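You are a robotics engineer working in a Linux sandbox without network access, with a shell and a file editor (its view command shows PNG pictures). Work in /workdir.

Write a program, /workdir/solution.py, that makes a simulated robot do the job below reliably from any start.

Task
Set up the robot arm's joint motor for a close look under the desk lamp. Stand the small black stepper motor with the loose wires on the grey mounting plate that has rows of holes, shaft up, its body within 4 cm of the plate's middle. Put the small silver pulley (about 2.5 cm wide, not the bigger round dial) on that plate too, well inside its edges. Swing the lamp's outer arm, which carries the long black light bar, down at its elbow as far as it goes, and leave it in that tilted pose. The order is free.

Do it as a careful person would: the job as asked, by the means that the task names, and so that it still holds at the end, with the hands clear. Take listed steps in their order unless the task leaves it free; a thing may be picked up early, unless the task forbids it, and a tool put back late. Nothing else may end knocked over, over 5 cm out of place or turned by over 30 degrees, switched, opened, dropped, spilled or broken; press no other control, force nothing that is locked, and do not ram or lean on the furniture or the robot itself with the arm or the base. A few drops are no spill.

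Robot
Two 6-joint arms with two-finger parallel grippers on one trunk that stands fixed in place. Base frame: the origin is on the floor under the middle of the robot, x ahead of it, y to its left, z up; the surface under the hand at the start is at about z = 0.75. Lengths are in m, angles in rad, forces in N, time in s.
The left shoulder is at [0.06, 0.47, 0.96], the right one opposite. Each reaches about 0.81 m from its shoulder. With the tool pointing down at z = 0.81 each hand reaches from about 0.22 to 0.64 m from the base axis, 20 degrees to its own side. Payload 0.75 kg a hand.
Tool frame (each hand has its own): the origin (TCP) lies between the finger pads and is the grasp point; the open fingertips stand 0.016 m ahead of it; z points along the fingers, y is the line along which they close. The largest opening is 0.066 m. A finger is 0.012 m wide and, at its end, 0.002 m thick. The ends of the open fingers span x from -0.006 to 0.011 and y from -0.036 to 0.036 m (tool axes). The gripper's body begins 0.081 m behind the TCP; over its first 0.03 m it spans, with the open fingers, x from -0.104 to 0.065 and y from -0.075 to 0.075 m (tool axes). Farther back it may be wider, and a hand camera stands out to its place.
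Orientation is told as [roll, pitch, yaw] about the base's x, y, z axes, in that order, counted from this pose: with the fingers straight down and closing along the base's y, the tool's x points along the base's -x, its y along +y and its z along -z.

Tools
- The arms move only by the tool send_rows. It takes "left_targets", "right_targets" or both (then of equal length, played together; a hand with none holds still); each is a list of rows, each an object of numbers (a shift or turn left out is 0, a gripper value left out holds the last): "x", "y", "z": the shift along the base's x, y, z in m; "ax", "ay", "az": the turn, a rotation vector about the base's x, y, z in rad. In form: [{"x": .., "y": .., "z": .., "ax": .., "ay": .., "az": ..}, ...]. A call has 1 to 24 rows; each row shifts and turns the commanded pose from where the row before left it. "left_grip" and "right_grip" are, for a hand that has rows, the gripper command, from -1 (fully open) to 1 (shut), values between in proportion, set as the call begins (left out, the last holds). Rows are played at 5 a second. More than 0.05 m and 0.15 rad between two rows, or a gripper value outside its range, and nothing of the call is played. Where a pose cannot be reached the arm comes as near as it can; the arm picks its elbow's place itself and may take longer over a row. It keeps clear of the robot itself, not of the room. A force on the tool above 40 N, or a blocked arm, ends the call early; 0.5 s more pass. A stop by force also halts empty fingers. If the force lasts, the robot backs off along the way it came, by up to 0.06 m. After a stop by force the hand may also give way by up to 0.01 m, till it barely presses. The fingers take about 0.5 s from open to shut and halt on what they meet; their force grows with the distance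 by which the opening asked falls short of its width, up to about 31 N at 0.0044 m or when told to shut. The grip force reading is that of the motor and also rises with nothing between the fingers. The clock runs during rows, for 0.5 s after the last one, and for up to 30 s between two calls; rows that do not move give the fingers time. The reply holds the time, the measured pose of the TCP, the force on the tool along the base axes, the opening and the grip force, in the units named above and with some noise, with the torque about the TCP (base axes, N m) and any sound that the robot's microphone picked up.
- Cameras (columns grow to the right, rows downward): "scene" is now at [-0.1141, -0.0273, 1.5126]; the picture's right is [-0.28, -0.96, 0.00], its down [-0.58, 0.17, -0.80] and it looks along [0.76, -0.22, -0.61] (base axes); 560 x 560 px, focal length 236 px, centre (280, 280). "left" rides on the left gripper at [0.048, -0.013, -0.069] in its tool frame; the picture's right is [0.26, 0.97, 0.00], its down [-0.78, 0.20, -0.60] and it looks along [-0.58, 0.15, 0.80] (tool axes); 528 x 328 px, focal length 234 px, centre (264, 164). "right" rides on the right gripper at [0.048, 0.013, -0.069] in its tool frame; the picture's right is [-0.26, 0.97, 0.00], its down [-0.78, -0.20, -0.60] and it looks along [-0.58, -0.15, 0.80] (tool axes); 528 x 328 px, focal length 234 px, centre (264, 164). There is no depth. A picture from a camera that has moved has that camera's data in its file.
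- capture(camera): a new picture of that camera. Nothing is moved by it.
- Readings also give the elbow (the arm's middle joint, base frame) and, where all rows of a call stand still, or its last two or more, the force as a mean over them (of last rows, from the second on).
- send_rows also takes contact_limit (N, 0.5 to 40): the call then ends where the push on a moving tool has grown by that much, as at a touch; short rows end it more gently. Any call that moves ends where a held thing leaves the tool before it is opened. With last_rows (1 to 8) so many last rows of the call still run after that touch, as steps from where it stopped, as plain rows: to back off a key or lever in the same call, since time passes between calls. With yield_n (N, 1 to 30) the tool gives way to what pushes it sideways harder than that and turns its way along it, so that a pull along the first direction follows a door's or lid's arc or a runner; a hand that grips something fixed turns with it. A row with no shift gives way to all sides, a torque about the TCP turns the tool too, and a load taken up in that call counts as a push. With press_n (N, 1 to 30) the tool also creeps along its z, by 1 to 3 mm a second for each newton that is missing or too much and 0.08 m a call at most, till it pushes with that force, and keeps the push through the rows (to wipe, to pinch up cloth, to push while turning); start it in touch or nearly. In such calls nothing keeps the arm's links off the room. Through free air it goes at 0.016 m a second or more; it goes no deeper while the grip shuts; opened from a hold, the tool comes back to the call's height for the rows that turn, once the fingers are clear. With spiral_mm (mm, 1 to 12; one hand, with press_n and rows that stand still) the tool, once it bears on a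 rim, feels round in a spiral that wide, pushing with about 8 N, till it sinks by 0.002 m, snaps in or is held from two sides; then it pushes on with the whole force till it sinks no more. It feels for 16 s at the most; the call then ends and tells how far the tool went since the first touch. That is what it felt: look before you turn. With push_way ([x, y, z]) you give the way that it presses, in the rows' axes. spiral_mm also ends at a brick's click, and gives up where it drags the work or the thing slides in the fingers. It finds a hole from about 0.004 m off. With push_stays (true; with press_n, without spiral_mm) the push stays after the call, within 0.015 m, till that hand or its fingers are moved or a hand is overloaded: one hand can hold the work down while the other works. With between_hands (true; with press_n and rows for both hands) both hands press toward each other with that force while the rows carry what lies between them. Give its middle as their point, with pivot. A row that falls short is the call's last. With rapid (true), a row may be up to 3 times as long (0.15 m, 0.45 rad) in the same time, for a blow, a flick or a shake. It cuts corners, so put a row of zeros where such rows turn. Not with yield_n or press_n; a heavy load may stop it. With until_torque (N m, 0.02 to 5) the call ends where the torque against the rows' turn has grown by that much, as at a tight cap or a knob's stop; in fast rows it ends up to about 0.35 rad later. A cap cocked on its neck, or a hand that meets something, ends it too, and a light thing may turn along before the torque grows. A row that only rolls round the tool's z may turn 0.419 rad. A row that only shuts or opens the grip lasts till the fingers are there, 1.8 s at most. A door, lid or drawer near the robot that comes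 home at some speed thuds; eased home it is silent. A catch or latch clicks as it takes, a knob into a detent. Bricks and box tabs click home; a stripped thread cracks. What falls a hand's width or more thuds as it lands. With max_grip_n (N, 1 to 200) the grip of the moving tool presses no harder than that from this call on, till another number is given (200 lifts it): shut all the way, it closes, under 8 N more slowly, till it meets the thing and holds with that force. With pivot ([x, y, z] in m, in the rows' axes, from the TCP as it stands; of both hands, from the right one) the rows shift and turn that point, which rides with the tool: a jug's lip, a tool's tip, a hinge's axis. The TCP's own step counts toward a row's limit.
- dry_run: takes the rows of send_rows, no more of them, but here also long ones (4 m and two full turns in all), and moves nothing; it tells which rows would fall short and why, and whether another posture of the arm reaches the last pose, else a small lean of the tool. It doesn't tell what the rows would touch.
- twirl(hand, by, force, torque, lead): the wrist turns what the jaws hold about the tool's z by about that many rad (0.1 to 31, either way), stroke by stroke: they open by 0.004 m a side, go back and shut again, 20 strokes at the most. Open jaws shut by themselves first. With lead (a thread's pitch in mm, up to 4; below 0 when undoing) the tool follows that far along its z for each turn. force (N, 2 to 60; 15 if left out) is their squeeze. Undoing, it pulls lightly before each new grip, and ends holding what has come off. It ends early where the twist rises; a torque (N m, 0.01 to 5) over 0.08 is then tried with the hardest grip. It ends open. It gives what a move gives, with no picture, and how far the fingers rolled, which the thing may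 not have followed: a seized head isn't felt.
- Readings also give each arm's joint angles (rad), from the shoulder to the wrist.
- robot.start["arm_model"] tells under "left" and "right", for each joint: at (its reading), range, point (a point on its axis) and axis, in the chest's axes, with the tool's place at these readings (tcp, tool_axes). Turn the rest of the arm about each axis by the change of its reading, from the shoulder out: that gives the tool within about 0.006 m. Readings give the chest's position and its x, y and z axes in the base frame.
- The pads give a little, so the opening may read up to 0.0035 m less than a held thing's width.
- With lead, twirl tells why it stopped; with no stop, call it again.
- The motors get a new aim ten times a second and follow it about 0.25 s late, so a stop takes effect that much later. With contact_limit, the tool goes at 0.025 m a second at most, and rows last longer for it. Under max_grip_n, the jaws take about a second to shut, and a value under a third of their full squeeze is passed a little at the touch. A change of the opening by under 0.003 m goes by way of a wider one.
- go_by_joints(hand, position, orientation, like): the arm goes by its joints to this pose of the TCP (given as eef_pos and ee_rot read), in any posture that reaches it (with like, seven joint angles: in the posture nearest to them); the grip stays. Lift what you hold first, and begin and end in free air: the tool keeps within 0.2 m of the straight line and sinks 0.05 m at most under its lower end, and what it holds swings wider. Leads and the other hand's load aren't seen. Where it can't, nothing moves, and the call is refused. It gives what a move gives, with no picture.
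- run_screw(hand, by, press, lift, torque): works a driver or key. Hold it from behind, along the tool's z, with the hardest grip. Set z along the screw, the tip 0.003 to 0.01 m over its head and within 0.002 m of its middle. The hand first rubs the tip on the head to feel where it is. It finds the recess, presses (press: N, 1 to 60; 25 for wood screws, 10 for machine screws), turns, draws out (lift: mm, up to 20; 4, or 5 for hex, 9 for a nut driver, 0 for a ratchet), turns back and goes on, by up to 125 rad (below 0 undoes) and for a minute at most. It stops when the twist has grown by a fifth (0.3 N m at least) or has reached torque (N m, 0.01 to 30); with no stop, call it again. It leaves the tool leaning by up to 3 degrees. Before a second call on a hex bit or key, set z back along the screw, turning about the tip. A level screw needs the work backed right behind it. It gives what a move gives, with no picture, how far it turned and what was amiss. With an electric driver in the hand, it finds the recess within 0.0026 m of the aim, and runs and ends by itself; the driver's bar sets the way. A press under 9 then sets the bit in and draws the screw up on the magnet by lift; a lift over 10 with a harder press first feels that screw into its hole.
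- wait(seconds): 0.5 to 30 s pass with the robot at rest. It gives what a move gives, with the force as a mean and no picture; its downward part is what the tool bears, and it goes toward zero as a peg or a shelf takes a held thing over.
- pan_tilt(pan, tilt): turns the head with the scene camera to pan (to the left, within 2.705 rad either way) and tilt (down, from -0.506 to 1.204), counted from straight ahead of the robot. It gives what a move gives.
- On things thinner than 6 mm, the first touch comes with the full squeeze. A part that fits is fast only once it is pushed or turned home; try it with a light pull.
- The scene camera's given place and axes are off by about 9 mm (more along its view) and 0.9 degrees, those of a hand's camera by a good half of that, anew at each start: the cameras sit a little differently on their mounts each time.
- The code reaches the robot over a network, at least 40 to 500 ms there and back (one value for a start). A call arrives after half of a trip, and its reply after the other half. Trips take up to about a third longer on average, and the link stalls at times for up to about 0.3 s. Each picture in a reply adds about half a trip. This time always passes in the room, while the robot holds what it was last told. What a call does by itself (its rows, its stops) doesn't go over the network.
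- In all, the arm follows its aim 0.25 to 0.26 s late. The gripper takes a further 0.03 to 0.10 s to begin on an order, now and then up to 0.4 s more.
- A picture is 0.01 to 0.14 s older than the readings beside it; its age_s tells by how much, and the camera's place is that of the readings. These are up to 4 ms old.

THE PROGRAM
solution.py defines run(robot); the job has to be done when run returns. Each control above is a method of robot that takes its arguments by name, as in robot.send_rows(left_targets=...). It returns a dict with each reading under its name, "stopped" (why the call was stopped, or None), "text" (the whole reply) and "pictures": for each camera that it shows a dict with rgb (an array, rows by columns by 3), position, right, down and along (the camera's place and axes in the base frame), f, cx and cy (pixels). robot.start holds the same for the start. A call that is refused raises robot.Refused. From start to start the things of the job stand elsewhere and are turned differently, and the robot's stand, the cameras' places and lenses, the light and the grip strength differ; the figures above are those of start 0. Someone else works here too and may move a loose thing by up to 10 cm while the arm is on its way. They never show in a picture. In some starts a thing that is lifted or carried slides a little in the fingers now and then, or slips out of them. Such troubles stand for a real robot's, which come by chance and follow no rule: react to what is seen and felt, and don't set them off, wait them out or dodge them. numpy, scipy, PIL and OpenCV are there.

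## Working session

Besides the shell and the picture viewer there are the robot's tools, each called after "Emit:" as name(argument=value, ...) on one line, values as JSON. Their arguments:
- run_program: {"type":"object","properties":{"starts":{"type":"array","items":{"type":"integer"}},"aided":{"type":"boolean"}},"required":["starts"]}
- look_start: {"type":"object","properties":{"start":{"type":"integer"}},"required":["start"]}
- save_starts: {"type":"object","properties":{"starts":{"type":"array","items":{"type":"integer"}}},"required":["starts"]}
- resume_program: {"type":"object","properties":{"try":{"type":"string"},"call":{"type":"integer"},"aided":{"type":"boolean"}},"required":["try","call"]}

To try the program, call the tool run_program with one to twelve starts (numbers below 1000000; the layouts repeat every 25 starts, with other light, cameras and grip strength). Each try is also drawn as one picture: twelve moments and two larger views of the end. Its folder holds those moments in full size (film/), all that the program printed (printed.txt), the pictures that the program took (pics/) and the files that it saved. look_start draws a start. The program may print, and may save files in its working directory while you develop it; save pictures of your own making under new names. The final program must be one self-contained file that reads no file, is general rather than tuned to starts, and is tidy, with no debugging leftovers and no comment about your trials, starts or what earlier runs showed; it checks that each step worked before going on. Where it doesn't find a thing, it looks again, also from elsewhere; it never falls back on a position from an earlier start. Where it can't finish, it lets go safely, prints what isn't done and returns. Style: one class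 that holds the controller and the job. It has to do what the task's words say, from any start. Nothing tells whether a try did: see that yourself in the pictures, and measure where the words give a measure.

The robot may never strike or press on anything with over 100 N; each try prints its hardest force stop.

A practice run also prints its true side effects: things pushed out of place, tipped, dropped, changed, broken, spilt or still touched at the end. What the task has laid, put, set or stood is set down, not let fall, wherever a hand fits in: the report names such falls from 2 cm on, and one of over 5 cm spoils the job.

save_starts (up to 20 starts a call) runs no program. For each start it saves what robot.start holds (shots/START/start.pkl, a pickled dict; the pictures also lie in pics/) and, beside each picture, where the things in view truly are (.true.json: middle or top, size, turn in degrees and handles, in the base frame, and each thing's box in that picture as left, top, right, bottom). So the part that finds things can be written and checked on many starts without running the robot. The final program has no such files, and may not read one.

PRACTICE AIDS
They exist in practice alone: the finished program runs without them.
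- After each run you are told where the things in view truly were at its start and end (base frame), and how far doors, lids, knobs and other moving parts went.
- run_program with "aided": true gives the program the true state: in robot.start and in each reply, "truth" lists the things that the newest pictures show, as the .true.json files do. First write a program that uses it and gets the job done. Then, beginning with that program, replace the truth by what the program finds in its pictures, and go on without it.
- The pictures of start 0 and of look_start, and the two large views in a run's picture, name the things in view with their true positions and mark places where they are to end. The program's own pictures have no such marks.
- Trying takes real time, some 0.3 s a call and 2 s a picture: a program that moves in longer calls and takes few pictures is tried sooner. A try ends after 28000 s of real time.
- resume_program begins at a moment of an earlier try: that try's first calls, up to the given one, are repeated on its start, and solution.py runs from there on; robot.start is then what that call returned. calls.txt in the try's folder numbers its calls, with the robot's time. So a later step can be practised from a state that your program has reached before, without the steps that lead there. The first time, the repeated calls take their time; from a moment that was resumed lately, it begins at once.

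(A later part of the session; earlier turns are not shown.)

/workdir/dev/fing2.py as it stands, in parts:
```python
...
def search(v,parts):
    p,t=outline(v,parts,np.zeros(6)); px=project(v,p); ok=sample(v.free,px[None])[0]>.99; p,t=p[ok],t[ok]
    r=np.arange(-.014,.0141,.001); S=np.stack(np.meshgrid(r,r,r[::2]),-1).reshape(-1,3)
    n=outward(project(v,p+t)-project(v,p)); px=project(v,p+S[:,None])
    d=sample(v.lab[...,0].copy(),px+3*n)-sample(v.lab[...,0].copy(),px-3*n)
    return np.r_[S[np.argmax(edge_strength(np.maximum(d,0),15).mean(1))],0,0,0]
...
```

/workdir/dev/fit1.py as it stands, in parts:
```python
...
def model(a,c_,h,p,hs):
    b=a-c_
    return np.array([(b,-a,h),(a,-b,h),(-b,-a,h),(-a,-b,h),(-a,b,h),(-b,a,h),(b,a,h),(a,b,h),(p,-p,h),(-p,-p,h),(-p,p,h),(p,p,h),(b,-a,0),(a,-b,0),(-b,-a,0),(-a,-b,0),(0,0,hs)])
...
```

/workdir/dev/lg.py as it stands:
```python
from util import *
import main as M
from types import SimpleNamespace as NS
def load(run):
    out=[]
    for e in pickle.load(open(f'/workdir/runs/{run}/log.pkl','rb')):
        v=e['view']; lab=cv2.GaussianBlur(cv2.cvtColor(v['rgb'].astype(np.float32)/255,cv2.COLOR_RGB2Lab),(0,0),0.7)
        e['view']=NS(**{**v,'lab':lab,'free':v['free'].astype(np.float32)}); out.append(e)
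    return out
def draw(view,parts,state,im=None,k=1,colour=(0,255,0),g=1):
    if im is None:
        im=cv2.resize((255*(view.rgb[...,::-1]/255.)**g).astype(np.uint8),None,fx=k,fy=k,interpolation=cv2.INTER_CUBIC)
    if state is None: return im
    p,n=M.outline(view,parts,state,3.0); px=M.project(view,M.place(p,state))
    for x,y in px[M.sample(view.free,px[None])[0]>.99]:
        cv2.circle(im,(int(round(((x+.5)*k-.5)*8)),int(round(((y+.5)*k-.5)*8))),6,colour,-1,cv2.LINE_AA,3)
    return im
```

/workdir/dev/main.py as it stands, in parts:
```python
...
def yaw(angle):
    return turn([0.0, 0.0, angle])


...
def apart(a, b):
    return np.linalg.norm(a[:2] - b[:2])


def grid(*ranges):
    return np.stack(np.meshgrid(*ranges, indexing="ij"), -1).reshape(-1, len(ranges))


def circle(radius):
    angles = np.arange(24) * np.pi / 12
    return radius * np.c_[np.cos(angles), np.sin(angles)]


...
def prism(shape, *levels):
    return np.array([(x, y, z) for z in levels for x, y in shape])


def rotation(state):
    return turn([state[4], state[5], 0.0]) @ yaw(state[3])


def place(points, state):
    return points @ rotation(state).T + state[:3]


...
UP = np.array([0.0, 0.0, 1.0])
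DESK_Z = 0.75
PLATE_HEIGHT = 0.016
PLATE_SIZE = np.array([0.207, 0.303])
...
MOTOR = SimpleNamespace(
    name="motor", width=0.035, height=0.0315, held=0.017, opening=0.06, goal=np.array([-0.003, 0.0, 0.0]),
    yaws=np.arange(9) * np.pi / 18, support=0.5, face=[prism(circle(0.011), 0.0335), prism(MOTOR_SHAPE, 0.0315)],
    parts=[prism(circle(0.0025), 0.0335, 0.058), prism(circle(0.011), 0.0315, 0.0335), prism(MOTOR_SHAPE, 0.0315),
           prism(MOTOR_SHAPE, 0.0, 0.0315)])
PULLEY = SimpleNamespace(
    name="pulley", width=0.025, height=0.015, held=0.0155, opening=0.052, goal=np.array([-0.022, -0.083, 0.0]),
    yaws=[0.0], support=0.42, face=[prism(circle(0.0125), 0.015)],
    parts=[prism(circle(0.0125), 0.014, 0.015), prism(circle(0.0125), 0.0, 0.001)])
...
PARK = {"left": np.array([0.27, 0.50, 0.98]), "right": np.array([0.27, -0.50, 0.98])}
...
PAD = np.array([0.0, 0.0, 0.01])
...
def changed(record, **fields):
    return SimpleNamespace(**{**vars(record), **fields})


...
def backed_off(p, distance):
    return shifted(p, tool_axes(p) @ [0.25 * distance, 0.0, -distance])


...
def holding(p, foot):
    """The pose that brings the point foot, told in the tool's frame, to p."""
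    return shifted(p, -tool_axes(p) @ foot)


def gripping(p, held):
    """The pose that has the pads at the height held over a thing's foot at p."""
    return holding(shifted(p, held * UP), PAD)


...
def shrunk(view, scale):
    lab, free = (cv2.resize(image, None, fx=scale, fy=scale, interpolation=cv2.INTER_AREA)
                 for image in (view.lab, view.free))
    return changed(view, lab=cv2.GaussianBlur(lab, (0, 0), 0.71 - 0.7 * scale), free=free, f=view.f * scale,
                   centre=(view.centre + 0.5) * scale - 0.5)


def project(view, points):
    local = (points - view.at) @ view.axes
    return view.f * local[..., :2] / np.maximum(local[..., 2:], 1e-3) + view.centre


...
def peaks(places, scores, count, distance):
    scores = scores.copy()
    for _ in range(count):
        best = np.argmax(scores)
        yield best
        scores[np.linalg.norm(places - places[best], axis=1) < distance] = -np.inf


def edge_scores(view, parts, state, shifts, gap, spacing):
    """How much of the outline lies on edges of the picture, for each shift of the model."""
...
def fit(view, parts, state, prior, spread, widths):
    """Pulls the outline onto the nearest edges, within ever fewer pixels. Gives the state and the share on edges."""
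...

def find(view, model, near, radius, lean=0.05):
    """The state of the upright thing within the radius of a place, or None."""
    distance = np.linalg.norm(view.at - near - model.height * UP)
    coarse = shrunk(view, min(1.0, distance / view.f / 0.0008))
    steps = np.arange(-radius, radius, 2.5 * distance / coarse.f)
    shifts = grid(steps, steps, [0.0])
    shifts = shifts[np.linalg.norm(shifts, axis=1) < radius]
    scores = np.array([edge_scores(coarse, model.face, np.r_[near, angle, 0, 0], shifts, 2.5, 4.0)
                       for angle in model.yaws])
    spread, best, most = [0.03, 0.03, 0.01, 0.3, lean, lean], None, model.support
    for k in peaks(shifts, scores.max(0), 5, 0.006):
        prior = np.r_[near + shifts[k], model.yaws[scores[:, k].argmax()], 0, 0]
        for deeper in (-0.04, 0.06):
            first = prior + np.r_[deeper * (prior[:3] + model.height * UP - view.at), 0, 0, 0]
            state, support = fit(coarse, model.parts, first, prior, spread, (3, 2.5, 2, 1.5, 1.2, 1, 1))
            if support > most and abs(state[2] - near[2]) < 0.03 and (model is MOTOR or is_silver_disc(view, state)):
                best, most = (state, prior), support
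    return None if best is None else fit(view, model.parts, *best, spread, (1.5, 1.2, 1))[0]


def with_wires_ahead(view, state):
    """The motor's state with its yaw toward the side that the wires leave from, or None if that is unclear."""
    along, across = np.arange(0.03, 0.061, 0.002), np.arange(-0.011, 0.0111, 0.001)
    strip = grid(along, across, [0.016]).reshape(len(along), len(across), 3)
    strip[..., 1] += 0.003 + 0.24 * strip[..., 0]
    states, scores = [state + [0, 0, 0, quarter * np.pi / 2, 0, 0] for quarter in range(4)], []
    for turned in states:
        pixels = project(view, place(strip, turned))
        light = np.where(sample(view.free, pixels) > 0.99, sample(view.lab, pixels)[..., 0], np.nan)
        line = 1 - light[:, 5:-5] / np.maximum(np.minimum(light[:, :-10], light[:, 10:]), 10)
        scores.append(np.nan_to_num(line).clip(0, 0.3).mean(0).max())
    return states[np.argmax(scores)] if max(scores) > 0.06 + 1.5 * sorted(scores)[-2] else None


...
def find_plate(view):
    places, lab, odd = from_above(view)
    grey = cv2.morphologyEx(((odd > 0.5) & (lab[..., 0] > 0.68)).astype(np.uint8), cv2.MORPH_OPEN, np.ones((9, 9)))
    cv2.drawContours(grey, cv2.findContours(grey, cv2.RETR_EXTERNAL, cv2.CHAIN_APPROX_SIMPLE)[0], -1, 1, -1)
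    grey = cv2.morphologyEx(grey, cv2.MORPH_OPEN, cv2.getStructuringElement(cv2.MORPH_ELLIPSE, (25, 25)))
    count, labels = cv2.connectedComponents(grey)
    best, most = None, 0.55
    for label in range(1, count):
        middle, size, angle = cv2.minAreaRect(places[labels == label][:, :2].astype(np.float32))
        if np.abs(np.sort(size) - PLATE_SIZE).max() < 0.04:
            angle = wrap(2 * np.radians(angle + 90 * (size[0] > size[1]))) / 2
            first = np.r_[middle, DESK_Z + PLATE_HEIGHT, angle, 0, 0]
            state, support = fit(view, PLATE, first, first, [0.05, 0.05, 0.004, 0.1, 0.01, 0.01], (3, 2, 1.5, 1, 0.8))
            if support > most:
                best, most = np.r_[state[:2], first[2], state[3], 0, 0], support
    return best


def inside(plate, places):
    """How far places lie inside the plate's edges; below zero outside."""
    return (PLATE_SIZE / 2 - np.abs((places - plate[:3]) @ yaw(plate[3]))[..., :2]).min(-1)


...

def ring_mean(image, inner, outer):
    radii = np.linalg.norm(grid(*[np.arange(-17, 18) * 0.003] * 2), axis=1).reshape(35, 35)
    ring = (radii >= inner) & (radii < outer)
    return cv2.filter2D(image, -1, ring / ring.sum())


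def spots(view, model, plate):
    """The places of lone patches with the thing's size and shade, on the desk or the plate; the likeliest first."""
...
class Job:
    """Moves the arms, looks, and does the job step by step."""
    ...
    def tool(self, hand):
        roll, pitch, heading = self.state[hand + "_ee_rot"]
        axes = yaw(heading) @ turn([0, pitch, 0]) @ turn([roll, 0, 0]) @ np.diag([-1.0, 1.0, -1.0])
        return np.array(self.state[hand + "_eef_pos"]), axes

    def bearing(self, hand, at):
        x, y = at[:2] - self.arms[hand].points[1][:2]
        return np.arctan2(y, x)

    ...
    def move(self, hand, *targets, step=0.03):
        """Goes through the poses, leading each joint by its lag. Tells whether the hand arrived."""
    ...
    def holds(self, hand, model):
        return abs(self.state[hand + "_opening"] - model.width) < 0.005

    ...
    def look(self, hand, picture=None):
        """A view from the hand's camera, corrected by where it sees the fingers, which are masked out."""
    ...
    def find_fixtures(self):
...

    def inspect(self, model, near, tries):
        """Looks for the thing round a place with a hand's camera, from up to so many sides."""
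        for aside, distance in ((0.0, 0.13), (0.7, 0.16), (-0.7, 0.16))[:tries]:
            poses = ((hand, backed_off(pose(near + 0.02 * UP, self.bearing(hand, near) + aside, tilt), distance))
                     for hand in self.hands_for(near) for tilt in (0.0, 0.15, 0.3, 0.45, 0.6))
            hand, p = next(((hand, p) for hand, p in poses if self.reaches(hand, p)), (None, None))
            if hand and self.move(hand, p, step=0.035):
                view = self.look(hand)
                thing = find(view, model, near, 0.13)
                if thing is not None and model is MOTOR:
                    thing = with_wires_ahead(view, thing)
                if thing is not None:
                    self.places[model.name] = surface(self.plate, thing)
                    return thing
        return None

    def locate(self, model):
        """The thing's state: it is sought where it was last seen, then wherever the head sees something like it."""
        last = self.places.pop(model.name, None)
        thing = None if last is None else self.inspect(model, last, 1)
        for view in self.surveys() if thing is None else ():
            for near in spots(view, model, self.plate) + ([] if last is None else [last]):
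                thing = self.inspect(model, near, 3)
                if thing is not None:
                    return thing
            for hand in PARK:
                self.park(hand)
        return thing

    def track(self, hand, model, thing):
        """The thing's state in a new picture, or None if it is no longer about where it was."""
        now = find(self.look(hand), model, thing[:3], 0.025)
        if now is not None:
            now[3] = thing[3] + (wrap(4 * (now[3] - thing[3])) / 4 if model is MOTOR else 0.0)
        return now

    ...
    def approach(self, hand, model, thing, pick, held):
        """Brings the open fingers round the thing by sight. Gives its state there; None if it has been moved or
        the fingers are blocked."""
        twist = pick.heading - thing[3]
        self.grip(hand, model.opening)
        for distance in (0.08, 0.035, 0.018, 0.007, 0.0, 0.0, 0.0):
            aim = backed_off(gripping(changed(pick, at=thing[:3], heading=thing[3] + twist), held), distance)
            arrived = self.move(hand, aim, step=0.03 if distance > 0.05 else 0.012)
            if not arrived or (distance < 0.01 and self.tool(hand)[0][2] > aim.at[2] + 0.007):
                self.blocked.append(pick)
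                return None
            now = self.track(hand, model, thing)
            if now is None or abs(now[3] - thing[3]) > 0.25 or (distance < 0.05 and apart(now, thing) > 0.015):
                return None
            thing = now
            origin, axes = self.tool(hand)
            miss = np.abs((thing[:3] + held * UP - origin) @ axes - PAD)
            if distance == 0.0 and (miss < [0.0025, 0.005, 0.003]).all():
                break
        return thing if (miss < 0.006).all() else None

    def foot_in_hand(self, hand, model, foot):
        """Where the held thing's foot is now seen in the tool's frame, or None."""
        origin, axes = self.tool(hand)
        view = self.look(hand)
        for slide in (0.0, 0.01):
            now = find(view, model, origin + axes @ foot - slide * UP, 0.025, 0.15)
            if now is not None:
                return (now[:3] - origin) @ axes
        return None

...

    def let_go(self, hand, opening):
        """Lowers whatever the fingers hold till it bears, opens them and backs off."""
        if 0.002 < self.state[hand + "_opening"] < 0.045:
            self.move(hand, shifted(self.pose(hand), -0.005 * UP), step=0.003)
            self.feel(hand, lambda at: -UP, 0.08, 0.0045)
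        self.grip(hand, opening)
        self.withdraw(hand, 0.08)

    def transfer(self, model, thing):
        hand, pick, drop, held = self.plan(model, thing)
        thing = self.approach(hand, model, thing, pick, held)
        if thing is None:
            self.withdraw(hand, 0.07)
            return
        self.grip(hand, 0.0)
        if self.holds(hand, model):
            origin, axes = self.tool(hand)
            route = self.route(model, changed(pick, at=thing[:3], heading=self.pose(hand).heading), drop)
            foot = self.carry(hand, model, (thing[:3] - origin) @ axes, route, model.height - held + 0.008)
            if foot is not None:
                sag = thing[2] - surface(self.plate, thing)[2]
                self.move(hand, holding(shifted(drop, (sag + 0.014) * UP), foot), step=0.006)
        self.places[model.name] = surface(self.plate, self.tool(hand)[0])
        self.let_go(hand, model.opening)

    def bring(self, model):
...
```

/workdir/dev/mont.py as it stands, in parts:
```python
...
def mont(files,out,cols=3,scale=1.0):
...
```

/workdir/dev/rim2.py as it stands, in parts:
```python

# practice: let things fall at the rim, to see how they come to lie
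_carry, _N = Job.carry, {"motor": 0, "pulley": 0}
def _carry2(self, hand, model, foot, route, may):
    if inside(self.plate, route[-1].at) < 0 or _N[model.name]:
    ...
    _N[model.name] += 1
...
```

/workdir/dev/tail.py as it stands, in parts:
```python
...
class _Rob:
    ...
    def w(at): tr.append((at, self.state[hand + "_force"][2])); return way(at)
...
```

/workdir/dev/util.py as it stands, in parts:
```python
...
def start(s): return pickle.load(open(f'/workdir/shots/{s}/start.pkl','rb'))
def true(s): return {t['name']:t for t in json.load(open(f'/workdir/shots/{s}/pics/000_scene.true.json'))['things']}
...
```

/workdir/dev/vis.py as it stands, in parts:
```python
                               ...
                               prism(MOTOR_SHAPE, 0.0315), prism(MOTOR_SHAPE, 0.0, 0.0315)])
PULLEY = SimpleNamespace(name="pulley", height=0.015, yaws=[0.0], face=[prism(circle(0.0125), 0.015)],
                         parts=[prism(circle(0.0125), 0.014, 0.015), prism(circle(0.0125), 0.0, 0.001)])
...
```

View /workdir/v/a.png

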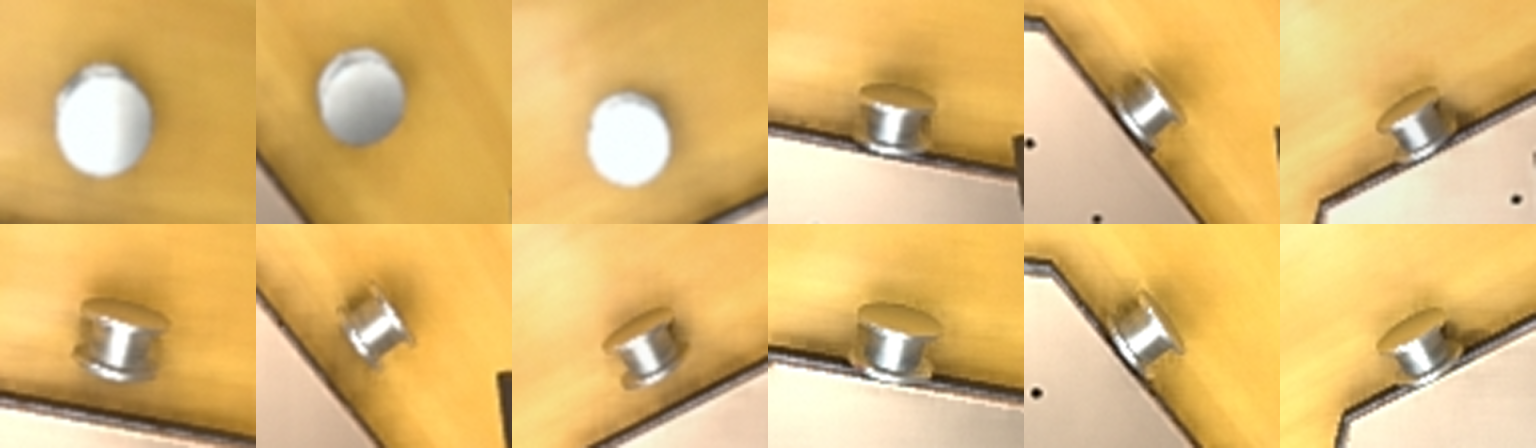

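```bash
cd /workdir/dev; export OMP_NUM_THREADS=1 OPENBLAS_NUM_THREADS=1; cat > t11.py <<'EOF'
from lg import *
from main import *
import time
def find2(view, face, parts, near, radius, leans, give):
    distance = np.linalg.norm(view.at - near - 0.015 * UP)
    coarse = shrunk(view, min(1.0, distance / view.f / 0.0008))
    steps = np.arange(-radius, radius, 2.5 * distance / coarse.f)
    shifts = grid(steps, steps, [0.0]); shifts = shifts[np.linalg.norm(shifts, axis=1) < radius]
    att=[(0,*l) for l in leans]
    scores = np.array([edge_scores(coarse, face, np.r_[near, a], shifts, 2.5, 4.0) for a in att])
    spread=[0.03, 0.03, 0.01, 0.3, give, give]; res=[]
    for k in peaks(shifts, scores.max(0), 5, 0.006):
        prior = np.r_[near + shifts[k], att[scores[:, k].argmax()]]
        for deeper in (-0.04, 0.06):
            first = prior + np.r_[deeper * (prior[:3] + 0.015 * UP - view.at), 0, 0, 0]
            res.append(fit(coarse, parts, first, prior, spread, (3, 2.5, 2, 1.5, 1.2, 1, 1)))
    res.sort(key=lambda r:-r[1]); return res
HUB=prism(circle(0.008),0.001,0.014)
variants={'flanges':PULLEY.parts,'hub':[PULLEY.parts[0],HUB,PULLEY.parts[1]]}
views=[]
for s in (19,44,69):
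    for e in load(f'018_start{s}'):
        if 'tipped' in e: views.append((e['view'],e['near'],np.array(e['tipped']['centre'])))
for e in load('016_start5'):
    if e['kind']=='pulley' and e['t']>33 and abs(e['near'][0]-.514)<.01: views.append((e['view'],e['near'],np.array([.509,-.192,.763])))
for name,parts in variants.items():
    ims=[]
    for v,near,c in views:
        near=np.r_[near[:2],0.75+0.008]
        leans=[(np.pi/2*np.cross(UP,np.r_[d,0]))[:2] for d in circle(1)[::2] if d@(near[:2]-[.626,-.097])>0]
        t=time.time(); r=find2(v,parts,parts,near,0.06,leans,0.12); st,sup=r[0]
        cen=place(0.0075*UP,st); oth=[b for a,b in r if apart(place(0.0075*UP,a),c)>0.012]
        print(name,np.round((cen-c)*1000),np.round(rotation(st)@UP,2),round(sup,2),'other',round(max(oth+[0]),2),round(time.time()-t,1))
        p=project(v,c).astype(int); im=draw(v,parts,st,k=4)
        ims.append(im[max(p[1]-35,0)*4:(p[1]+35)*4,max(p[0]-40,0)*4:(p[0]+40)*4])
    mont(ims,f'/workdir/v/{name}.png',7,0.7)
a,b=[cv2.imread(f'/workdir/v/{n}.png') for n in variants]; cv2.imwrite('/workdir/v/a.png',np.vstack([a,b]))
EOF
python t11.py
```

```text
flanges [ 48. -55.  -5.] [ 0.04 -1.    0.01] 0.43 other 0.43 0.4
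flanges [ 1. 41. -4.] [-0.99 -0.01 -0.12] 0.47 other 0.47 0.4
flanges [ 11. -21.  -8.] [-0.99 -0.02 -0.13] 0.41 other 0.41 0.4
flanges [ 52. -52.  -4.] [ 0.06 -1.   -0.07] 0.42 other 0.42 0.5
flanges [17.  2. -7.] [-0.99 -0.02 -0.12] 0.61 other 0.61 0.4
flanges [22. -6. -8.] [-0.99 -0.01 -0.16] 0.58 other 0.58 0.4
flanges [ 38. -45.  -7.] [ 0.04 -1.   -0.01] 0.4 other 0.4 0.5
flanges [ 2. 25. -3.] [-0.99 -0.03 -0.12] 0.47 other 0.47 0.4
flanges [ 5.  5. -4.] [-1.   -0.02 -0.05] 0.48 other 0.42 0.4
flanges [12. -7. -9.] [-0.99 -0.03 -0.14] 0.51 other 0.51 0.4
flanges [ 25. -40. -11.] [-1.    0.02 -0.03] 0.33 other 0.33 0.5
flanges [ 7. 28. -3.] [-0.99 -0.02 -0.14] 0.44 other 0.44 0.4
flanges [ 16.  -7. -10.] [-0.99 -0.01 -0.12] 0.54 other 0.54 0.4
hub [ 7.  2. -8.] [ 0.   -1.   -0.05] 0.4 other 0.35 0.5
hub [ 3. -2. -4.] [-1.   -0.02 -0.01] 0.49 other 0.35 0.4
hub [11.  1. -9.] [-0.99 -0.03 -0.16] 0.55 other 0.4 0.4
hub [ 6. -7. -7.] [ 0.03 -1.   -0.06] 0.44 other 0.36 0.5
hub [16. -3. -5.] [-1.    0.02 -0.07] 0.45 other 0.45 0.5
hub [ 4. -1. -4.] [-1.   -0.03 -0.04] 0.54 other 0.43 0.5
hub [ 2.  4. -3.] [-1.   -0.   -0.02] 0.49 other 0.33 0.6
hub [ 3. -6. -4.] [-1.    0.01 -0.06] 0.58 other 0.28 0.5
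hub [ 6.  1. -5.] [-1.   -0.   -0.04] 0.57 other 0.4 0.5
hub [12. -9. -9.] [-0.99 -0.01 -0.12] 0.44 other 0.44 0.6
hub [11. -9. -9.] [-0.   -1.   -0.03] 0.43 other 0.43 0.6
hub [ 5. -0. -3.] [-1.    0.02 -0.09] 0.47 other 0.34 0.5
hub [ 16.  -7. -10.] [-0.99  0.01 -0.12] 0.5 other 0.5 0.5
```

View /workdir/v/a.png

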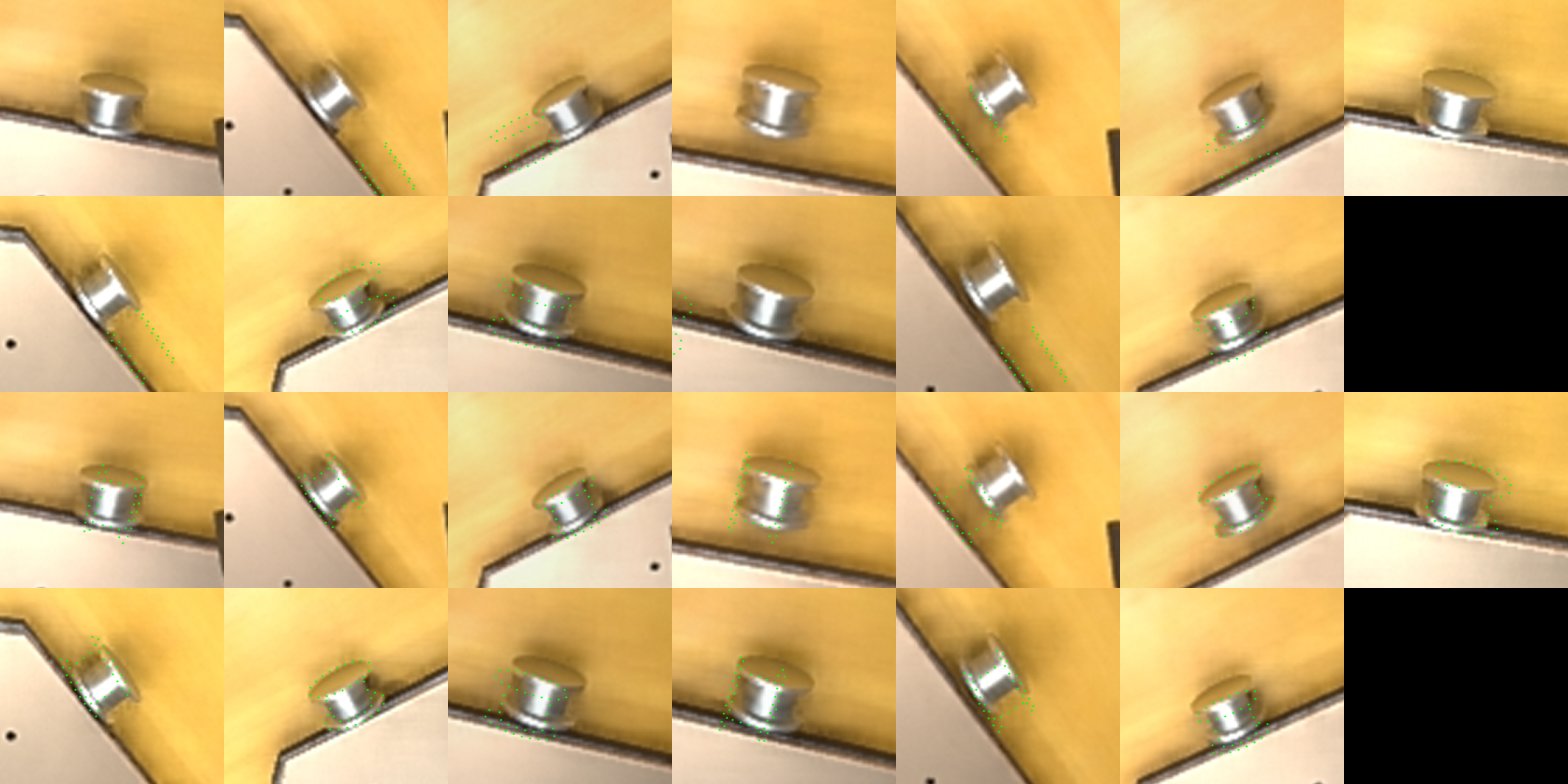

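```bash
cd /workdir/dev; export OMP_NUM_THREADS=1; cat > t12.py <<'EOF'
import glob,pickle,re,numpy as np,collections
R=collections.defaultdict(list)
for d in sorted(glob.glob('/workdir/runs/01[13-9]_*')+glob.glob('/workdir/runs/02*')):
    try: L=[e for e in pickle.load(open(d+'/log.pkl','rb')) if e['kind']!='scene']
    except Exception: continue
    S=[float(re.search(r'sup ([\d.]+)',l).group(1)) for l in open(d+'/dbg.txt') if '  find ' in l]
    for e,s in zip(L,S):
        if e['true'] is None: continue
        near=np.linalg.norm(np.array(e['true'][0][:2])/1000-(e['state'] if e['state'] is not None else e['near'])[:2])
        kind='none' if e['state'] is None else 'hit' if near<0.025 else 'WRONG'
        if kind=='none' and near>e['radius']: kind='none-far'
        R[e['kind'],e['radius'],kind].append((s,d[-11:],round(e['t'])))
for k in sorted(R):
    v=sorted(R[k]); print(k,len(v),np.percentile([a[0] for a in v],[0,5,50,95,100]).round(2), v[:3] if k[2] in('hit',) else v[-3:])
EOF
python t12.py
python - <<'EOF'
import json,numpy as np
M=[];P=[];PL=[]
for s in range(25):
    T={t['name']:t for t in json.load(open(f'/workdir/shots/{s}/pics/000_scene.true.json'))['things']}
    m=T['stepper motor'];a=np.radians(m['yaw']-1);b=np.array(m['centre'][:2])+np.array([[np.cos(a),-np.sin(a)],[np.sin(a),np.cos(a)]])@[-.053,-.014]
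    pl=np.array(T['mounting plate']['top'][:2]);M.append(b-pl);P.append(np.array(T['large pulley']['centre'][:2])-pl);PL.append(pl)
for n,A in (('motor',M),('pulley',P),('plate',PL)): A=np.array(A);print(n,A.min(0).round(3),A.max(0).round(3),np.linalg.norm(A,axis=1).max().round(3))
EOF
```

```text
('motor', 0.025, 'hit') 590 [0.5  0.63 0.74 0.81 0.85] [(0.5, '013_start15', 156), (0.54, '/011_start6', 84), (0.55, '013_start16', 298)]
('motor', 0.025, 'none') 11 [0.26 0.27 0.38 0.48 0.48] [(0.44, '013_start20', 237), (0.47, '013_start20', 71), (0.48, '/017_start8', 111)]
('motor', 0.025, 'none-far') 5 [0.08 0.08 0.14 0.23 0.25] [(0.14, '013_start34', 63), (0.15, '018_start24', 59), (0.25, '013_start20', 105)]
('motor', 0.13, 'hit') 175 [0.51 0.6  0.65 0.79 0.86] [(0.51, '013_start18', 168), (0.56, '011_start11', 130), (0.58, '013_start16', 260)]
('pulley', 0.025, 'hit') 298 [0.53 0.65 0.85 0.91 0.94] [(0.53, '013_start13', 38), (0.56, '013_start16', 62), (0.57, '011_start11', 30)]
('pulley', 0.025, 'none') 1 [0.39 0.39 0.39 0.39 0.39] [(0.39, '/011_start8', 46)]
('pulley', 0.025, 'none-far') 4 [0.02 0.02 0.04 0.12 0.13] [(0.03, '017_start22', 17), (0.05, '013_start18', 18), (0.13, '013_start15', 15)]
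('pulley', 0.13, 'WRONG') 4 [0.42 0.42 0.44 0.45 0.45] [(0.43, '/016_start5', 112), (0.44, '018_start69', 40), (0.45, '018_start19', 39)]
('pulley', 0.13, 'hit') 82 [0.6  0.63 0.79 0.86 0.87] [(0.6, '013_start16', 74), (0.6, '013_start18', 61), (0.61, '/011_start4', 46)]
('pulley', 0.13, 'none') 10 [0.36 0.36 0.39 0.42 0.43] [(0.4, '018_start44', 40), (0.4, '018_start69', 44), (0.43, '/016_start5', 86)]
('pulley', 0.13, 'none-far') 14 [0.33 0.33 0.56 0.62 0.63] [(0.61, '/016_start5', 49), (0.61, '/016_start5', 99), (0.63, '/016_start5', 93)]
motor [-0.356  0.053] [-0.158  0.289] 0.417
pulley [-0.33  -0.219] [-0.139  0.03 ] 0.355
plate [ 0.576 -0.197] [ 0.676 -0.097] 0.692
```

```bash
cd /workdir/dev; python - <<'EOF'
s=open('main.py').read()
def rep(a,b,n=1):
    global s
    assert s.count(a)==n,(a,s.count(a)); s=s.replace(a,b)
rep("yaws=np.arange(9) * np.pi / 18, support=0.5, face=","yaws=np.arange(9) * np.pi / 18, face=")
rep("""    yaws=[0.0], support=0.42, face=""","""    yaws=[0.0], face=""")
rep("None, model.support\n","None, 0.5\n")
rep('''    def inspect(self, model, near, tries):
        """Looks for the thing round a place with a hand's camera, from up to so many sides."""
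        for aside, distance in ((0.0, 0.13), (0.7, 0.16), (-0.7, 0.16))[:tries]:''','''    def inspect(self, model, near):
        """Looks for the thing round a place with a hand's camera, from up to three sides."""
        for aside, distance in ((0.0, 0.13), (0.7, 0.16), (-0.7, 0.16)):''')
rep("self.inspect(model, last, 1)","self.inspect(model, last)")
rep('''            for near in spots(view, model, self.plate) + ([] if last is None else [last]):
                thing = self.inspect(model, near, 3)''','''            for near in spots(view, model, self.plate):
                thing = self.inspect(model, near)''')
open('main.py','w').write(s)
EOF
cat > rim4.py <<'EOF'
def _work(self):
    for hand in PARK:
        self.look(hand, self.robot.start["pictures"][hand])
    self.find_fixtures()
    self.bring(MOTOR)
Job.work = _work
EOF
cat main.py tail.py rim2.py rim4.py > ../solution.py; python -m py_compile ../solution.py
```

```text
(no output)
```

Emit:
run_program(starts=[69], aided=true)

```text
start 69: the program ran to its end; ended at 280 s after 174 calls; force stops 0; side effects: none; picture: runs/019_start69/film.png
truly, at the start (base frame, m): stepper motor middle [0.428, 0.082, 0.766], turned 110.0 degrees; mounting plate top [0.626, -0.097, 0.766], turned -90.0 degrees; large pulley middle [0.477, -0.221, 0.757], turned 157.0 degrees; lamp head middle [0.559, -0.298, 1.253], turned to -25.0 degrees (shut -25.0, open 25.0); bolt middle [0.3, -0.62, 0.759], turned -10.0 degrees; nut middle [0.375, -0.615, 0.754], turned -90.0 degrees; bolt middle [0.29, -0.655, 0.759], turned 7.0 degrees; steel parts dish middle [0.36, 0.66, 0.771], turned -90.0 degrees; nut middle [0.385, -0.645, 0.754], turned -70.0 degrees
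truly, at the end (base frame, m): stepper motor middle [0.528, 0.026, 0.784], turned 45.0 degrees; mounting plate top [0.626, -0.097, 0.766], turned -90.0 degrees; large pulley middle [0.477, -0.221, 0.757], turned 157.0 degrees; lamp head middle [0.559, -0.298, 1.253], turned to -25.0 degrees (shut -25.0, open 25.0); motor shaft middle [0.489, -0.02, 0.798], turned to 0.0 degrees (shut 0.0, open 360.0); mounting plate middle [0.626, -0.097, 0.758], turned -90.0 degrees; steel parts dish middle [0.36, 0.66, 0.771], turned -90.0 degrees; right alt key middle [0.772, -0.12, 0.78], slid to -0.0 (shut 0.0, open 0.004); space key middle [0.771, -0.048, 0.781], slid to -0.0 (shut 0.0, open 0.004); system key middle [0.772, -0.144, 0.78], slid to -0.0 (shut 0.0, open 0.004); barrel plug middle [0.693, -0.303, 0.755], turned -101.0 degrees; menu key middle [0.772, -0.168, 0.78], slid to -0.0 (shut 0.0, open 0.004); right ctrl key middle [0.772, -0.191, 0.78], slid to -0.0 (shut 0.0, open 0.004); letter m key middle [0.791, -0.084, 0.782], slid to -0.0 (shut 0.0, open 0.004); comma key middle [0.791, -0.103, 0.782], slid to -0.0 (shut 0.0, open 0.004); alt key middle [0.771, 0.023, 0.78], slid to -0.0 (shut 0.0, open 0.004)
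truly, parts that move: lamp head turns from -25 (shut) to 25 (open) degrees: -25 at the start, -25 to -25 on the way, -25 at the end; kitchen scale tare button slides from 0 (shut) to 2 (open) mm: -0 at the start, -0 to -0 on the way, -0 at the end; test disc turns from 0 (shut) to 360 (open) degrees: -0 at the start, -0 to -0 on the way, -0 at the end; motor shaft turns from 0 (shut) to 360 (open) degrees: 0 at the start, 0 to 0 on the way, 0 at the end; function key slides from 0 (shut) to 4 (open) mm: -0 at the start, -0 to -0 on the way, -0 at the end; alt key slides from 0 (shut) to 4 (open) mm: -0 at the start, -0 to -0 on the way, -0 at the end; space key slides from 0 (shut) to 4 (open) mm: -0 at the start, -0 to -0 on the way, -0 at the end; letter v key slides from 0 (shut) to 4 (open) mm: -0 at the start, -0 to -0 on the way, -0 at the end
Not done: pulley, motor, lamp
```

```bash
cd /workdir; awk '$1>70' runs/019_start69/dbg.txt | grep -v " grip " | cut -c1-150 | head -70
```

```text
  73.1 move r [377, -7, 834] h0.96 t0.45 e[0, 4, -2] F[-9.8, -15.5, 2.4] o0.0603 
  73.1   find motor near [410, 40, 744] -> [417, 44, 740, 1031, -28, -33] sup 0.72 true ([411, 40, 750], 55.0, 0)
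  75.7 move r [403, 20, 794] h1.03 t0.45 e[-1, -3, -3] F[-14.2, -17.6, 3.3] o0.0603 
  75.7   find motor near [417, 44, 740] -> [416, 42, 742, 1028, -24, -33] sup 0.77 true ([411, 40, 750], 55.0, 0)
  77.7 move r [408, 28, 782] h1.03 t0.45 e[-1, 1, 1] F[-11.9, -19.6, 3.8] o0.0603 
  77.7   find motor near [416, 42, 742] -> [416, 42, 742, 1028, -22, -34] sup 0.78 true ([411, 40, 750], 55.0, 0)
  79.4 move r [412, 34, 774] h1.03 t0.45 e[0, 0, 0] F[-11.5, -17.6, 5.3] o0.0603 
  79.4   find motor near [416, 42, 742] -> [416, 41, 743, 1027, -20, -33] sup 0.83 true ([411, 40, 750], 55.0, 0)
  81.1 move r [414, 37, 769] h1.03 t0.45 e[-1, 0, -1] F[-14.9, -19.9, 3.6] o0.0603 
  81.1   find motor near [416, 41, 743] -> [417, 41, 743, 1021, -22, -35] sup 0.83 true ([411, 40, 750], 55.0, 0)
  81.1 approach miss [-1, 0, 0]
  84.8 move r [414, 38, 801] h1.03 t0.45 e[-2, -1, -7] F[-1.6, -1.5, -11.1] o0.035 
  84.8   find motor near [415, 40, 769] -> [417, 39, 769, 1006, -33, -25] sup 0.82 true ([412, 37, 775], 55.0, 1)
  86.5 move r [412, 39, 802] h1.03 t0.45 e[1, 1, 0] F[16.2, 23.3, -8.7] o0.035 
  86.5   find motor near [418, 42, 777] -> [417, 41, 777, 1009, -22, -32] sup 0.84 true ([412, 39, 785], 55.0, 0)
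  90.0 move r [515, -24, 802] h0.84 t0.45 e[0, -1, 5] F[-16.5, -15.8, 2.8] o0.0349 
  90.0   find motor near [520, -23, 781] -> [520, -23, 781, 819, -23, -27] sup 0.8 true ([515, -24, 788], 44.0, 0)
  90.0 carry foot [7, -2, 25]
  93.7 RELEASED -0.002129544921957688 ([502, -19, 740], 50.0, 24)
  97.7 move r [481, -63, 873] h0.83 t0.46 e[0, 2, -1] F[16.0, 16.0, -3.8] o0.0606 
  99.2 move r [480, -58, 894] h0.78 t0.15 e[-1, -1, 2] F[-19.6, -19.7, -2.5] o0.0606 
  99.2   find motor near [517, -22, 750] -> None sup 0.46 true ([500, -21, 740], 45.0, 23)
 105.1 move r [511, -85, 922] h1.48 t0.15 e[-1, -1, -1] F[-28.1, -21.5, -6.5] o0.0606 
 105.1   find motor near [517, -22, 750] -> None sup 0.42 true ([500, -21, 740], 45.0, 23)
 110.8 move r [454, -27, 922] h0.08 t0.15 e[0, 1, 0] F[-16.2, -20.3, -3.7] o0.0606 
 110.8   find motor near [517, -22, 750] -> [501, -18, 752, 851, 31, -73] sup 0.54 true ([500, -21, 740], 45.0, 23)
 110.8 plan motor right [501, -18, 752] h0.85 t0.45 -> [624, -86, 766] h0.65 t0.45 held 0.031 dry 0 
 117.5 move r [463, -61, 856] h0.85 t0.45 e[2, 0, 0] F[16.7, 16.9, -3.7] o0.0606 
 117.5   find motor near [501, -18, 752] -> None sup 0.34 true ([500, -21, 740], 45.0, 23)
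 117.5 approach LOST
 120.1 move r [435, -96, 912] h0.85 t0.44 e[-1, 1, 3] F[13.5, 14.1, -3.0] o0.0606 
 121.7 move r [465, -55, 894] h0.80 t0.15 e[0, -2, -1] F[-18.7, -19.4, -2.9] o0.0606 
 121.7   find motor near [501, -18, 750] -> None sup 0.44 true ([500, -21, 740], 45.0, 23)
 127.8 move r [496, -82, 922] h1.50 t0.15 e[1, -1, 0] F[-28.1, -21.7, -7.0] o0.0606 
 127.8   find motor near [501, -18, 750] -> None sup 0.42 true ([500, -21, 740], 45.0, 23)
 133.7 move r [438, -25, 922] h0.10 t0.15 e[0, 1, 0] F[-20.8, -28.0, -6.2] o0.0606 
 133.7   find motor near [501, -18, 750] -> [501, -17, 752, 873, 44, -67] sup 0.52 true ([500, -21, 740], 45.0, 23)
 133.7 plan motor right [501, -17, 752] h0.87 t0.45 -> [624, -86, 766] h0.65 t0.45 held 0.031 dry 0 
 140.0 move r [464, -61, 855] h0.87 t0.45 e[1, -1, -2] F[17.1, 16.1, -4.3] o0.0606 
 140.0   find motor near [501, -17, 752] -> None sup 0.38 true ([500, -21, 740], 45.0, 23)
 140.0 approach LOST
 142.7 move r [436, -97, 909] h0.87 t0.45 e[0, 0, 2] F[12.6, 13.8, -4.1] o0.0606 
 144.2 move r [465, -54, 894] h0.80 t0.15 e[-2, 0, 0] F[-17.8, -20.0, -2.9] o0.0606 
 144.2   find motor near [501, -17, 750] -> None sup 0.43 true ([500, -21, 740], 45.0, 23)
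 150.2 move r [496, -80, 922] h1.50 t0.15 e[0, 0, -2] F[-26.9, -20.7, -6.6] o0.0606 
 150.2   find motor near [501, -17, 750] -> None sup 0.42 true ([500, -21, 740], 45.0, 23)
 155.9 move r [438, -23, 922] h0.10 t0.15 e[-1, 1, -1] F[-21.3, -28.6, -6.5] o0.0606 
 155.9   find motor near [501, -17, 750] -> [502, -18, 751, 899, 27, -67] sup 0.51 true ([500, -21, 740], 45.0, 23)
 155.9 plan motor right [502, -18, 751] h0.90 t0.45 -> [624, -86, 766] h0.65 t0.45 held 0.031 dry 0 
 162.4 move r [466, -62, 854] h0.90 t0.45 e[2, -1, -2] F[16.0, 16.9, -3.6] o0.0606 
 162.4   find motor near [502, -18, 751] -> None sup 0.35 true ([500, -21, 740], 45.0, 23)
 162.4 approach LOST
 165.0 move r [440, -99, 908] h0.90 t0.44 e[-1, 2, 2] F[13.5, 13.7, -3.8] o0.0606 
 166.6 move r [466, -54, 894] h0.80 t0.15 e[-1, -1, -1] F[-18.8, -19.4, -3.7] o0.0606 
 166.6   find motor near [502, -18, 750] -> None sup 0.45 true ([500, -21, 740], 45.0, 23)
 172.7 move r [497, -81, 922] h1.50 t0.15 e[0, 0, 0] F[-27.0, -21.6, -6.1] o0.0606 
 172.7   find motor near [502, -18, 750] -> None sup 0.38 true ([500, -21, 740], 45.0, 23)
 178.3 move r [438, -24, 922] h0.10 t0.15 e[1, 1, 0] F[-20.2, -26.6, -5.2] o0.0606 
 178.3   find motor near [502, -18, 750] -> [501, -17, 751, 901, 40, -70] sup 0.52 true ([500, -21, 740], 45.0, 23)
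 178.3 plan motor right [501, -17, 751] h0.90 t0.45 -> [624, -86, 766] h0.65 t0.45 held 0.031 dry 0 
 185.0 move r [466, -62, 855] h0.90 t0.45 e[0, 0, -2] F[16.9, 17.2, -4.4] o0.0606 
 185.0   find motor near [501, -17, 751] -> None sup 0.38 true ([500, -21, 740], 45.0, 23)
 185.0 approach LOST
 187.8 move r [438, -98, 909] h0.90 t0.44 e[0, 1, 3] F[13.8, 14.3, -3.3] o0.0606 
 189.3 move r [465, -54, 894] h0.80 t0.15 e[-2, -1, 0] F[-16.7, -19.0, -3.8] o0.0606 
 189.3   find motor near [501, -17, 750] -> None sup 0.45 true ([500, -21, 740], 45.0, 23)
 195.3 move r [497, -81, 922] h1.50 t0.15 e[0, 1, 0] F[-27.1, -22.4, -6.8] o0.0606 
 195.3   find motor near [501, -17, 750] -> None sup 0.37 true ([500, -21, 740], 45.0, 23)
 201.2 move r [438, -23, 922] h0.10 t0.15 e[0, 0, 0] F[-21.8, -27.7, -5.5] o0.0606 
 201.2   find motor near [501, -17, 750] -> [501, -18, 751, 889, 36, -65] sup 0.51 true ([500, -21, 740], 45.0, 23)
```

```bash
cd /workdir/dev; python - <<'EOF'
s=open('main.py').read()
def rep(a,b,n=1):
    global s
    assert s.count(a)==n,(a,s.count(a)); s=s.replace(a,b)
rep('''def find(view, model, near, radius, lean=0.05):
    """The state of the upright thing within the radius of a place, or None."""''','''def find(view, model, near, radius, leans, give=0.05):
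    """The state of the thing within the radius of a place and within about give of one of the leans, or None."""''')
rep('''    scores = np.array([edge_scores(coarse, model.face, np.r_[near, angle, 0, 0], shifts, 2.5, 4.0)
                       for angle in model.yaws])
    spread, best, most = [0.03, 0.03, 0.01, 0.3, lean, lean], None, 0.5''','''    turns = [(angle, *lean) for lean in leans for angle in model.yaws]
    scores = np.array([edge_scores(coarse, model.face, np.r_[near, angles], shifts, 2.5, 4.0) for angles in turns])
    spread, best, most = [0.03, 0.03, 0.01, 0.3, give, give], None, 0.5''')
rep("prior = np.r_[near + shifts[k], model.yaws[scores[:, k].argmax()], 0, 0]","prior = np.r_[near + shifts[k], turns[scores[:, k].argmax()]]")
rep('''def with_wires_ahead(''','''def leans_like(state):
    return [state[4:]] if np.linalg.norm(state[4:]) > 0.2 else [UPRIGHT]


def with_wires_ahead(''')
rep('''def ring_mean(''','''def leans_at(plate, at):
    """How a thing near the place may stand: upright or, with one side on the plate's rim, leaning away from it."""
    local = (at - plate[:3]) @ yaw(plate[3])
    side = np.argmin(PLATE_SIZE / 2 - np.abs(local[:2]))
    on_rim = 0.45 * np.cross(UP, yaw(plate[3])[:, side] * np.sign(local[side]))[:2]
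    return [UPRIGHT, on_rim] if abs(inside(plate, at)) < 0.05 else [UPRIGHT]


def ring_mean(''')
rep('''DESK_Z = 0.75
''','''UPRIGHT = (0.0, 0.0)
DESK_Z = 0.75
''')
rep("thing = find(view, model, near, 0.13)","thing = find(view, model, near, 0.13, leans_at(self.plate, near))")
rep("now = find(self.look(hand), model, thing[:3], 0.025)","now = find(self.look(hand), model, thing[:3], 0.025, leans_like(thing))")
rep('''            aim = backed_off(gripping(changed(pick, at=thing[:3], heading=thing[3] + twist), held), distance)
''','''            pads = changed(pick, at=place(held * UP, thing), heading=thing[3] + twist)
            aim = backed_off(holding(pads, PAD), distance)
''')
rep('''            origin, axes = self.tool(hand)
            miss = np.abs((thing[:3] + held * UP - origin) @ axes - PAD)
''','''            miss = np.abs(self.in_tool(hand, place(held * UP, thing)) - PAD)
''')
rep('''    def bearing(self, hand, at):''','''    def in_tool(self, hand, at):
        origin, axes = self.tool(hand)
        return (at - origin) @ axes

    def bearing(self, hand, at):''')
a=s.index("    def foot_in_hand("); b=s.index("    def let_go(")
s=s[:a]+'''    def find_held(self, hand, model, foot, leans):
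        """The state of the held thing, whose foot was last at that place in the tool's frame, or None."""
        origin, axes = self.tool(hand)
        view = self.look(hand)
        found = (find(view, model, origin + axes @ foot - slide * UP, 0.025, leans, 0.15) for slide in (0.0, 0.01))
        return next((thing for thing in found if thing is not None), None)

    def carry(self, hand, model, thing, route, may_slide):
        """Carries the thing, looking after each leg how it sits. Gives its foot in the tool's frame, or None if it
        has slid too far or is gone."""
        foot, hanging = self.in_tool(hand, thing[:3]), self.tool(hand)[0][2] - thing[2]
        for p in route:
            for _ in range(3):
                arrived = self.move(hand, holding(p, foot), step=0.015)
                thing = self.find_held(hand, model, foot, leans_like(thing)) if self.holds(hand, model) else None
                if thing is None or self.tool(hand)[0][2] - thing[2] > hanging + may_slide:
                    return None
                foot = self.in_tool(hand, thing[:3])
                if arrived and thing[2] > p.at[2] - 0.007:
                    break
            if not arrived:
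                return None
        return foot

'''+s[b:]
rep('''            origin, axes = self.tool(hand)
            route = self''','''            route = self''')
rep("self.carry(hand, model, (thing[:3] - origin) @ axes, route,","self.carry(hand, model, thing, route,")
open('main.py','w').write(s)
EOF
cat main.py tail.py rim2.py rim4.py > ../solution.py; python -m py_compile ../solution.py
export OMP_NUM_THREADS=1; python - <<'EOF'
from lg import *
from main import *
L=load('019_start69'); plate=[e for e in L if e['kind']=='scene'][0]['plate']
ims=[]
for e in [e for e in L if e['t']>95 and e['kind']=='motor'][:8]:
    v=e['view']; st=find(v,MOTOR,e['near'],e['radius'],leans_at(plate,e['near']))
    print(np.round(st*1000), round(fit(v,MOTOR.parts,st,st,[.03]*6,(1,))[1],2), None if (w:=with_wires_ahead(v,st)) is None else round(w[3],2))
    p=project(v,st[:3]).astype(int); im=draw(v,MOTOR.parts,st,k=3,g=.7)
    ims.append(im[max(p[1]-60,0)*3:(p[1]+60)*3,max(p[0]-60,0)*3:(p[0]+60)*3])
mont(ims,'/workdir/v/a.png',4)
EOF
```

```text
[ 512.  -19.  749.  800.   29. -441.] 0.72 0.8
[ 509.  -17.  743.  818.   -6. -433.] 0.75 0.82
[ 516.  -19.  750.  815.    4. -468.] 0.79 0.82
[ 513.  -17.  750.  819.   -6. -449.] 0.67 0.82
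[ 513.  -18.  750.  810.   41. -452.] 0.67 0.81
[ 510.  -16.  743.  804.    4. -430.] 0.73 0.8
[ 516.  -19.  750.  807.   -8. -457.] 0.78 0.81
[ 513.  -16.  750.  815.  -11. -451.] 0.7 0.81
```

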